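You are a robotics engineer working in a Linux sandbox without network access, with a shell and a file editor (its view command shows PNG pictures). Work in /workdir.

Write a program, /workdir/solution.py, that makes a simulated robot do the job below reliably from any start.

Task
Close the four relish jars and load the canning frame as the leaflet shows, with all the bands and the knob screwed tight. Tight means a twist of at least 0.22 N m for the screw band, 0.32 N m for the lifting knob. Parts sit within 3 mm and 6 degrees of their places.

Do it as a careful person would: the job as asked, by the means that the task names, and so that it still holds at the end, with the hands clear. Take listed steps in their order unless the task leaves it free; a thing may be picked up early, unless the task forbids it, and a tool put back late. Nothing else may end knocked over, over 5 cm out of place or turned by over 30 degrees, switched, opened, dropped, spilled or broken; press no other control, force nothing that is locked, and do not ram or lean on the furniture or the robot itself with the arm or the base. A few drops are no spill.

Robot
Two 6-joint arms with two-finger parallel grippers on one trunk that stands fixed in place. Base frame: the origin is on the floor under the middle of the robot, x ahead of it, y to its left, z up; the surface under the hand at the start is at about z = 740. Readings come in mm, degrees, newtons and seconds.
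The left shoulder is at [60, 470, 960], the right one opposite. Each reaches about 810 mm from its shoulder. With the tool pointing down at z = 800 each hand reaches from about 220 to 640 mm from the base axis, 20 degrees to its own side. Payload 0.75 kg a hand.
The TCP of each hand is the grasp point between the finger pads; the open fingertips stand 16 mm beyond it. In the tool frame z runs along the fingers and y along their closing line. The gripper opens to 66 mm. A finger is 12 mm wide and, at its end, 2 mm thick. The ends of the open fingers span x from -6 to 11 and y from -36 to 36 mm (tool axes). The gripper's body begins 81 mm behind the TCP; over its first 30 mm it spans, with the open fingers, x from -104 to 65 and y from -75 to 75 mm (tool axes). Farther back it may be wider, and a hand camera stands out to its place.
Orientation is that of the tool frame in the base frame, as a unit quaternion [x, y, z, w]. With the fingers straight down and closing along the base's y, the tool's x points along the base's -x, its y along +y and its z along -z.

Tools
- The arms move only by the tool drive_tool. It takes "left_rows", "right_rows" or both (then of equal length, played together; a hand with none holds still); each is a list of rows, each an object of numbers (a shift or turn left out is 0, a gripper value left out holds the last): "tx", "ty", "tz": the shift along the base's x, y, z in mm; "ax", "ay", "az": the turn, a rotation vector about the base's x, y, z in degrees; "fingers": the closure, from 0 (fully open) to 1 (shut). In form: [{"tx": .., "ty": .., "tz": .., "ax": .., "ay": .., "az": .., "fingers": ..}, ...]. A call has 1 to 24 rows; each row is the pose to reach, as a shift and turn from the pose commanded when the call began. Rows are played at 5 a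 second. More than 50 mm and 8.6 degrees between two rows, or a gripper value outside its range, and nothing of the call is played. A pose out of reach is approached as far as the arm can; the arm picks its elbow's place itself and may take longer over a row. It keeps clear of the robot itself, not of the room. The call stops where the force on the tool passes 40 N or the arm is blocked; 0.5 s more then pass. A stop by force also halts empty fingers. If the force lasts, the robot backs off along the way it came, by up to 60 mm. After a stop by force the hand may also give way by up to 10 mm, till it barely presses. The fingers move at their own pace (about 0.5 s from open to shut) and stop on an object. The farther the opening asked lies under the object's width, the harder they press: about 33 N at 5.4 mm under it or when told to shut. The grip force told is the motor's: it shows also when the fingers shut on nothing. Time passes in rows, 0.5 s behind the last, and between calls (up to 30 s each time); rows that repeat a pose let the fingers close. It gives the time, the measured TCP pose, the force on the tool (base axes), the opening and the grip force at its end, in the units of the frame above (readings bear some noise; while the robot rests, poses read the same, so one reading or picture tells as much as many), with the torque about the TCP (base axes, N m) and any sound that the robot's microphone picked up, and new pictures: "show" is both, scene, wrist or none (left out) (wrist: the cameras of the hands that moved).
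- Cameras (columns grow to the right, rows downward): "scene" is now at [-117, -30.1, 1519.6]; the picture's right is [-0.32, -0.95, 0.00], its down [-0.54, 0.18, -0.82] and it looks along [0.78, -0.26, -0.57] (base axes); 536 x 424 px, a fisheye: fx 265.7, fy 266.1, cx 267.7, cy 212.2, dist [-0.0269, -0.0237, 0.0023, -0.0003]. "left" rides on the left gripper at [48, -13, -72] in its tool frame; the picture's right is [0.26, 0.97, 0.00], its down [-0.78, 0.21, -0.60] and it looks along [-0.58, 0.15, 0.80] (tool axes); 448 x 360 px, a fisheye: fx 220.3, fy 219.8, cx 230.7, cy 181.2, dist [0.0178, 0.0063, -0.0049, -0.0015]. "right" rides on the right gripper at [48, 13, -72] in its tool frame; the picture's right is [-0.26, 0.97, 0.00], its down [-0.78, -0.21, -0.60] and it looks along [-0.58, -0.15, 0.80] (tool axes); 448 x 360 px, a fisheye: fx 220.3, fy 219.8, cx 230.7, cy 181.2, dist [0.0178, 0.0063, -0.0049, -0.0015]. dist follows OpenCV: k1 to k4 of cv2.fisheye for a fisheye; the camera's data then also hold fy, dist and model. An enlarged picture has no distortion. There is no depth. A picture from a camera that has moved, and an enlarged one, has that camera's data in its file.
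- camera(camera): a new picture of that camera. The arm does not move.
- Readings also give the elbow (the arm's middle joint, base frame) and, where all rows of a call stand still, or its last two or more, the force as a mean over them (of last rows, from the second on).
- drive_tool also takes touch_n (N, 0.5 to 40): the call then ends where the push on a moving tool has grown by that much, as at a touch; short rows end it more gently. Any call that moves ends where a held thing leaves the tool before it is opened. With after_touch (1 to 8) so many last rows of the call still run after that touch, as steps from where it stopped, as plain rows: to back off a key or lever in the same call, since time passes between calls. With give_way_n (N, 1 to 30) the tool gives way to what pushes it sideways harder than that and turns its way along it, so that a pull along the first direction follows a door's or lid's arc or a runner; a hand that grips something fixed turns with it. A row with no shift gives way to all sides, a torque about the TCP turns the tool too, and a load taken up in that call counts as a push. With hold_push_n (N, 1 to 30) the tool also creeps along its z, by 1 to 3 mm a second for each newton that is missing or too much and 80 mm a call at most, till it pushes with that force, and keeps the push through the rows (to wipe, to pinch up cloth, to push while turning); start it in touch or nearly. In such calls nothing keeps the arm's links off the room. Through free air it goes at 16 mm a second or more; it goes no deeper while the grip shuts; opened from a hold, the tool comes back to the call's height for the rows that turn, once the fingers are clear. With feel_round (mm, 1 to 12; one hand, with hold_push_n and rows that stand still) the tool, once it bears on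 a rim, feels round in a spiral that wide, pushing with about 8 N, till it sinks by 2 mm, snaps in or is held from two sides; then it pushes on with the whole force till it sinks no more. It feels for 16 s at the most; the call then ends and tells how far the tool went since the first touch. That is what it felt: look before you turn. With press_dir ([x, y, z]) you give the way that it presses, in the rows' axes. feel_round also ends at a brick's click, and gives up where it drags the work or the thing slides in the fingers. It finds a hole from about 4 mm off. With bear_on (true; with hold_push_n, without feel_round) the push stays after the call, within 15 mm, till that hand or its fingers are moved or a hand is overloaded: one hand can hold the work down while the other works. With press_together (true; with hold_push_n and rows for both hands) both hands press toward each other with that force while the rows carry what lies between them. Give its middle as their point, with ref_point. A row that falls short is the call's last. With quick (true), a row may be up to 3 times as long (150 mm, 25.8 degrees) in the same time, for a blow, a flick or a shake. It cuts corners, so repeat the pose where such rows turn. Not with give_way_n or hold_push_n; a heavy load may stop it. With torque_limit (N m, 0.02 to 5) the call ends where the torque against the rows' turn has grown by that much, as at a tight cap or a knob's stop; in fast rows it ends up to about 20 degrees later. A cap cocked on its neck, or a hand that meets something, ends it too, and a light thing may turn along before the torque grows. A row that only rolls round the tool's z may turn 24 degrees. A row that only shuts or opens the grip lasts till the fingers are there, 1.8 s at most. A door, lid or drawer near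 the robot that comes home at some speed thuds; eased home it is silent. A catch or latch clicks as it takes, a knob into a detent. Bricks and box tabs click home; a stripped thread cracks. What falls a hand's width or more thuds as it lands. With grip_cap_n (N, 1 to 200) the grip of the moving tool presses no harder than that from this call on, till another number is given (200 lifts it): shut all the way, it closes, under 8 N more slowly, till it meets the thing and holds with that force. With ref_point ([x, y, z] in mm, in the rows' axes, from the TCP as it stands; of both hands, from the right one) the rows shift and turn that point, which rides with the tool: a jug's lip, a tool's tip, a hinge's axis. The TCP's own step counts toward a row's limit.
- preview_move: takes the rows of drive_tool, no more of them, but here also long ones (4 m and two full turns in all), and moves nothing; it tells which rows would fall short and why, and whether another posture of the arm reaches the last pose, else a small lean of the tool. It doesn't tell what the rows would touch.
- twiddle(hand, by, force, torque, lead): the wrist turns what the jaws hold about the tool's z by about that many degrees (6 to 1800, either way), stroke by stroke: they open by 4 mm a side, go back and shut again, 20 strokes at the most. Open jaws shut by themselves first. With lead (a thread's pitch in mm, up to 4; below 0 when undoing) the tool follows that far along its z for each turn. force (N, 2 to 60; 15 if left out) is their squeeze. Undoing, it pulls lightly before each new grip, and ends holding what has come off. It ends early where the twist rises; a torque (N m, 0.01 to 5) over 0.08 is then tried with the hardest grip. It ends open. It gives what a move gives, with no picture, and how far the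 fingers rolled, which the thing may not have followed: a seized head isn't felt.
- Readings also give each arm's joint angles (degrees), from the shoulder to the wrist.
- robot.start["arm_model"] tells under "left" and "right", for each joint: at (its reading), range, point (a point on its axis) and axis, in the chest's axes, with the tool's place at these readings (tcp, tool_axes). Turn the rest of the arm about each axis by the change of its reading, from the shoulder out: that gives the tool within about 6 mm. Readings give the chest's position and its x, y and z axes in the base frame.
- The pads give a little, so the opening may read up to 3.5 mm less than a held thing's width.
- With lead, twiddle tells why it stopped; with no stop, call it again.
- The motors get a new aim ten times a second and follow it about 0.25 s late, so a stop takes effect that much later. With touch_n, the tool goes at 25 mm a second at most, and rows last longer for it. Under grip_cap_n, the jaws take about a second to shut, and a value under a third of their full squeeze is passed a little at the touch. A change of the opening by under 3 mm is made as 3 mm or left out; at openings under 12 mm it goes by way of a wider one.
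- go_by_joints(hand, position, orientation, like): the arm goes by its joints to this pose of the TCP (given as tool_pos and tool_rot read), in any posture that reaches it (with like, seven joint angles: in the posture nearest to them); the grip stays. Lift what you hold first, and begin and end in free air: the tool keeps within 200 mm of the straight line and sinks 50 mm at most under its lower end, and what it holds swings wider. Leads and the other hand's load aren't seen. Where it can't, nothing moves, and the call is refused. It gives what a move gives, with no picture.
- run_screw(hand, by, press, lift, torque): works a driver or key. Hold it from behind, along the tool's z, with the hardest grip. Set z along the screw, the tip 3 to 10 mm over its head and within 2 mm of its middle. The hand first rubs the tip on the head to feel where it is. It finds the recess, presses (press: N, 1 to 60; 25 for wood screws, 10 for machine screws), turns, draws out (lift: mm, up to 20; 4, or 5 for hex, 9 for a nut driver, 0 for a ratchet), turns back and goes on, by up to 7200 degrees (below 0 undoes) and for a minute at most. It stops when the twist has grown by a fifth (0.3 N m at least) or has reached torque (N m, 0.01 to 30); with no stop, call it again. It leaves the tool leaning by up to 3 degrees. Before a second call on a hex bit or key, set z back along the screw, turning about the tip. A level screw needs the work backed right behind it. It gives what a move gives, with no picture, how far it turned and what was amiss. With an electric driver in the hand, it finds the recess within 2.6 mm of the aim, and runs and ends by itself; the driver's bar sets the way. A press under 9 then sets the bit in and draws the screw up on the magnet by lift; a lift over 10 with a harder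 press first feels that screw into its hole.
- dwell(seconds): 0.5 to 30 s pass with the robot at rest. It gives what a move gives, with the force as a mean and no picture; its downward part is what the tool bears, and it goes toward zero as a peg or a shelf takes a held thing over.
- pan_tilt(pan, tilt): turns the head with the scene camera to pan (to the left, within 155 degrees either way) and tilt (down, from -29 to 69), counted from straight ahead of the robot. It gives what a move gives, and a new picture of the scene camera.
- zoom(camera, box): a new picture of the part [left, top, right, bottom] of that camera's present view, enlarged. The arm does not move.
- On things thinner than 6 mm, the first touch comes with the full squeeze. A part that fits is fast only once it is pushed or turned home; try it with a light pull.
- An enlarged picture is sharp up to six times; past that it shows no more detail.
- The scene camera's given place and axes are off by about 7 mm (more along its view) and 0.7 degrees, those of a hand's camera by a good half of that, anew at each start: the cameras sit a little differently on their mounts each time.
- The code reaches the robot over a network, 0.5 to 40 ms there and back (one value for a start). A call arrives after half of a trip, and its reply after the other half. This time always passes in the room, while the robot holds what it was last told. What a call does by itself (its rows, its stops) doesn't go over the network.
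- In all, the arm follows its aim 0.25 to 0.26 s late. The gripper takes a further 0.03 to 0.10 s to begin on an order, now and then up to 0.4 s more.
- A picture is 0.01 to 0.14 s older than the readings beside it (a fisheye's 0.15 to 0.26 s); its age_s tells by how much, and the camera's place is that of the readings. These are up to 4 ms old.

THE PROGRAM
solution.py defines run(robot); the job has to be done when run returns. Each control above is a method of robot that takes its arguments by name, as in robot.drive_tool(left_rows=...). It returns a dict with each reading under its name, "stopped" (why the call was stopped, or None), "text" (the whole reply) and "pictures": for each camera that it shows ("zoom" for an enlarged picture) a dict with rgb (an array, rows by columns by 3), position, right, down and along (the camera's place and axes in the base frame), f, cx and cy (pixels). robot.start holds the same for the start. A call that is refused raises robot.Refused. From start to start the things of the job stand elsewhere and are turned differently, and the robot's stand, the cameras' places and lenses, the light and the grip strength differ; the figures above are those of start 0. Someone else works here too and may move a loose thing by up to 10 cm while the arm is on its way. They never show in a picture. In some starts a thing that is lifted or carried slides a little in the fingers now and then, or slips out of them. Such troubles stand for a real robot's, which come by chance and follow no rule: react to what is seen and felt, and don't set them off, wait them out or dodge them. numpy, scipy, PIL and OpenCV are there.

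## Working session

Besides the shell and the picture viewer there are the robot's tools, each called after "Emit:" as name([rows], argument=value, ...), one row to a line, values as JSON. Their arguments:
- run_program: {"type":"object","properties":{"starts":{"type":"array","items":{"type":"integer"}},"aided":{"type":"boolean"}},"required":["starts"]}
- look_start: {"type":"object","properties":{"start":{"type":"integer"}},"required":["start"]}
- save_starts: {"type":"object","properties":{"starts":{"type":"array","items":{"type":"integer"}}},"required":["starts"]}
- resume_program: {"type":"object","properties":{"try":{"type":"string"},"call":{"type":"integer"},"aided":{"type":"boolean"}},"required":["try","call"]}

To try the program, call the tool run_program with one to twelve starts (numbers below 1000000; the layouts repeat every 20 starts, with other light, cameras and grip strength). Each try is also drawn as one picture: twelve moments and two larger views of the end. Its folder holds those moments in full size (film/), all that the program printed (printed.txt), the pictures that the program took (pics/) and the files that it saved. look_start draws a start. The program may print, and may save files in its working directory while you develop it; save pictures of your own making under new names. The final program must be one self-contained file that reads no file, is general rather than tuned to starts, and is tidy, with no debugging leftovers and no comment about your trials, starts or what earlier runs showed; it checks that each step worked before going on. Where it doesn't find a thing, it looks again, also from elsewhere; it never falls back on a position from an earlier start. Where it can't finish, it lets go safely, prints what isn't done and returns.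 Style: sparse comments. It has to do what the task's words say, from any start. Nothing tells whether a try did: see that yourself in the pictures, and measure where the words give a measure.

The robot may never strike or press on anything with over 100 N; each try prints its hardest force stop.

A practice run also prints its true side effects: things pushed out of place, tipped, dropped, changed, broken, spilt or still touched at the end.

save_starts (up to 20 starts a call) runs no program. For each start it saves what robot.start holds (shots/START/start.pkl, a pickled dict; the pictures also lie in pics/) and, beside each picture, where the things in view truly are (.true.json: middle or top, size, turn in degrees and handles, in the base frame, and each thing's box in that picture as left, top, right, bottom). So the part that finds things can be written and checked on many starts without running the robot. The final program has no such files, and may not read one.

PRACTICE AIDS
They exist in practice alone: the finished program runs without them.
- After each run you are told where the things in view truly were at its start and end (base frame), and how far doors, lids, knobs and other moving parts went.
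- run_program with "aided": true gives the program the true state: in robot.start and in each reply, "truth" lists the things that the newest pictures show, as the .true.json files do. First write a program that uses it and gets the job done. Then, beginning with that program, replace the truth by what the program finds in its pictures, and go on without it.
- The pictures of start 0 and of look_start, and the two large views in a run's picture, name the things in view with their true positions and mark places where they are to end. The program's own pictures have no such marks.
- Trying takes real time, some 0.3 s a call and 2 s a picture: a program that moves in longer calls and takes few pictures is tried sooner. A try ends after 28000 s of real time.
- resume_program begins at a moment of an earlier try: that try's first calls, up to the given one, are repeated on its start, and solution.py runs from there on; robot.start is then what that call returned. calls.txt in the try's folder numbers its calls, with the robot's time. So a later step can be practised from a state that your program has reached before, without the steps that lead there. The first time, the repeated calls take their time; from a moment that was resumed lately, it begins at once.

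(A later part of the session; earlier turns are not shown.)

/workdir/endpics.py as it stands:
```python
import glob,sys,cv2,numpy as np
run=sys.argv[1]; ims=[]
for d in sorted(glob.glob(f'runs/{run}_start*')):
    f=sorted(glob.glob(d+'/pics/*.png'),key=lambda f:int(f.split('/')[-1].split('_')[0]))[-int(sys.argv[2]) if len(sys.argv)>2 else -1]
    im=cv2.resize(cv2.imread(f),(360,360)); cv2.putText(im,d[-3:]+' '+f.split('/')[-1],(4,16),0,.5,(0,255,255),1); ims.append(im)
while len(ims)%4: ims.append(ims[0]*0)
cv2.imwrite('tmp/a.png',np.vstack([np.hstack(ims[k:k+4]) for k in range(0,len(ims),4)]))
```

View /workdir/tmp/b.png

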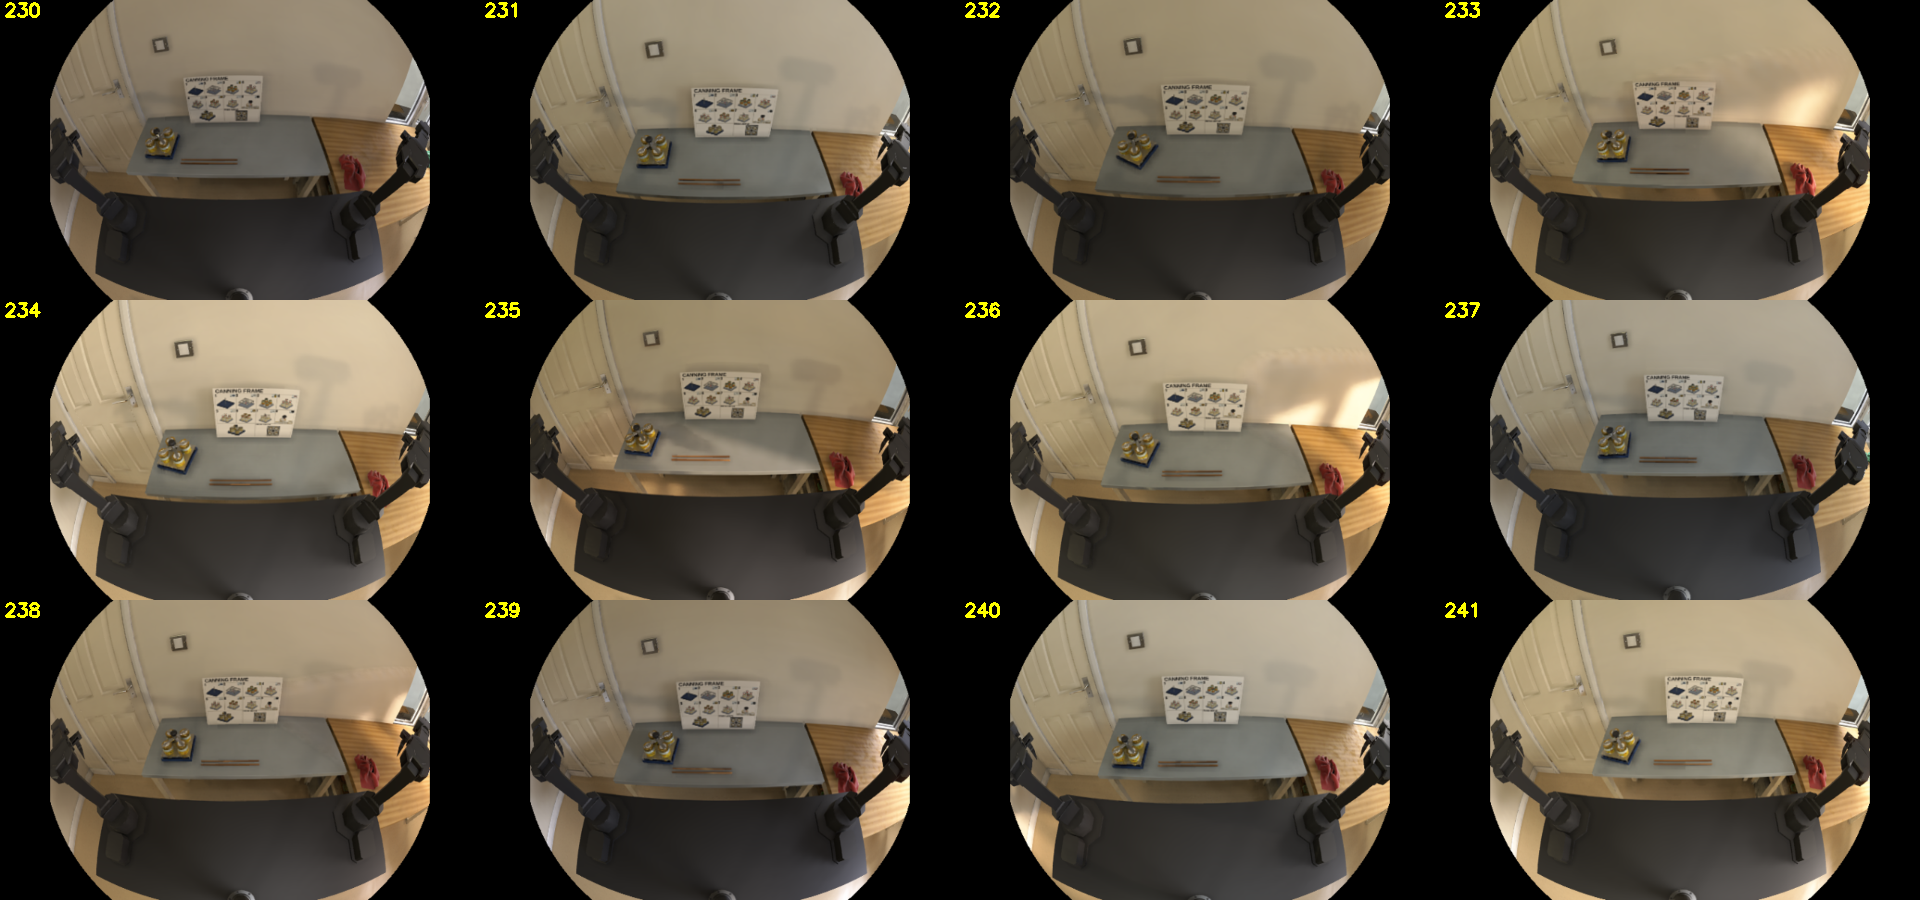

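```bash
cd /workdir && for s in 230 231 232 233 234 235 236 237 238 239 240 241; do echo "== $s"; awk 'NF>4' runs/087_start$s/calls.txt | cut -c1-140 | awk '{k=$5" "$6" "$7" "$8" "$9; c[k]++; if(c[k]<=2) print}' | head -8; done; python endpics.py 084; cp tmp/a.png tmp/c.png; cmp solution.py tmp/final_087.py && echo same
```

```text
== 230
== 231
== 232
== 233
== 234
== 235
== 236
== 237
== 238
== 239
== 240
== 241
same
```

View /workdir/tmp/c.png

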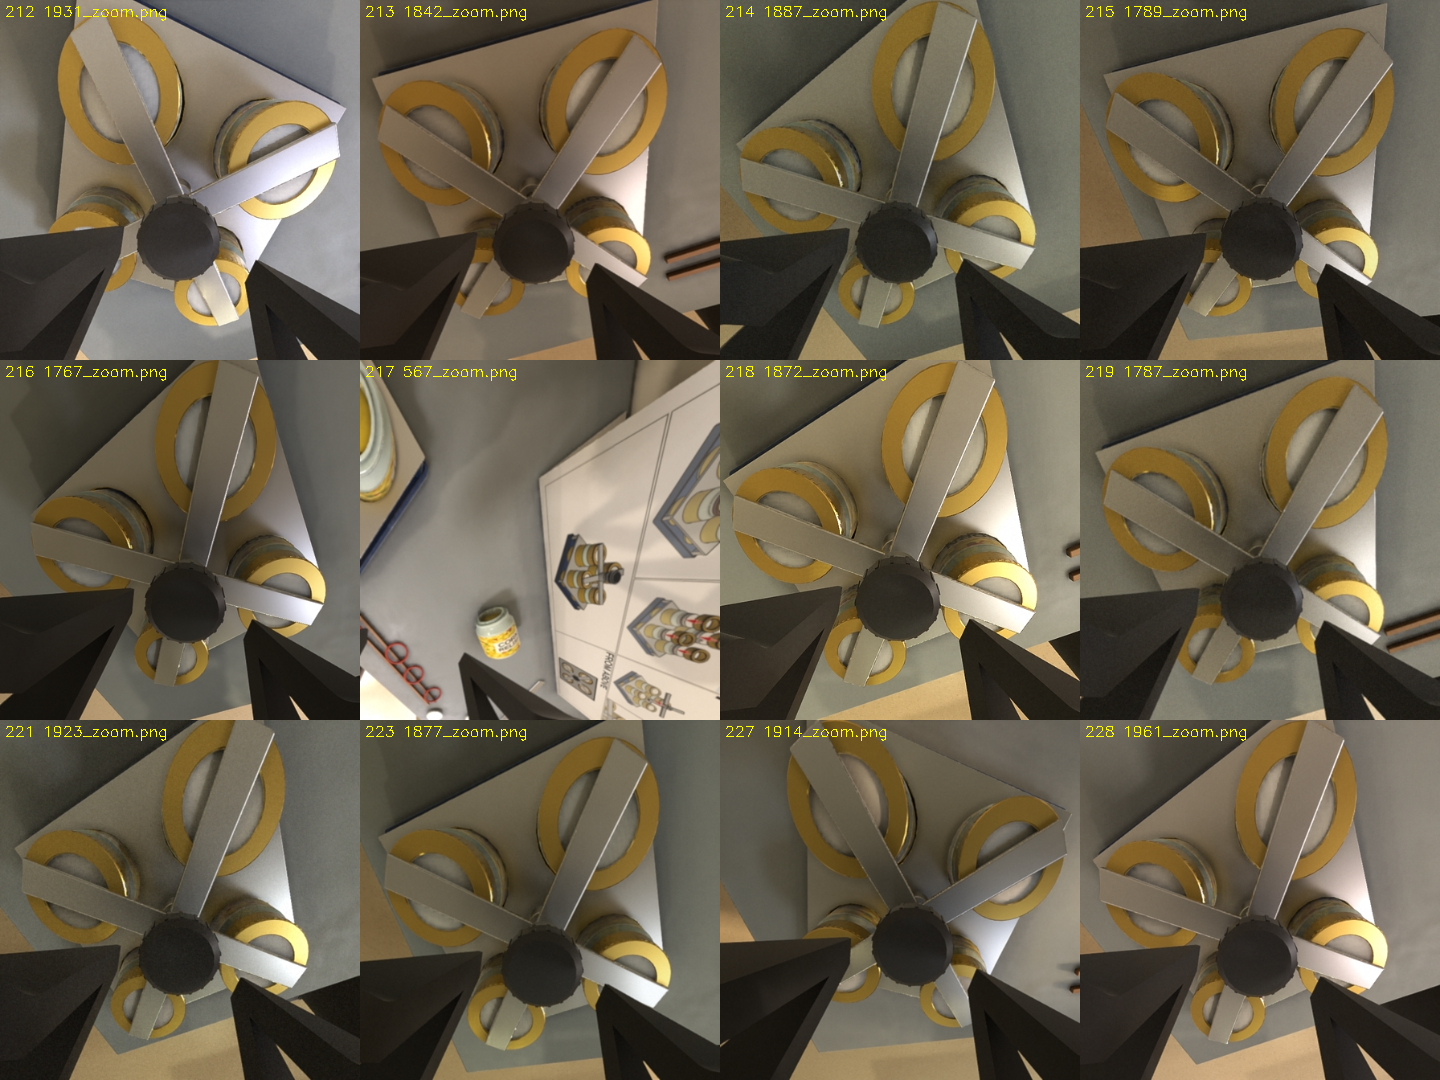

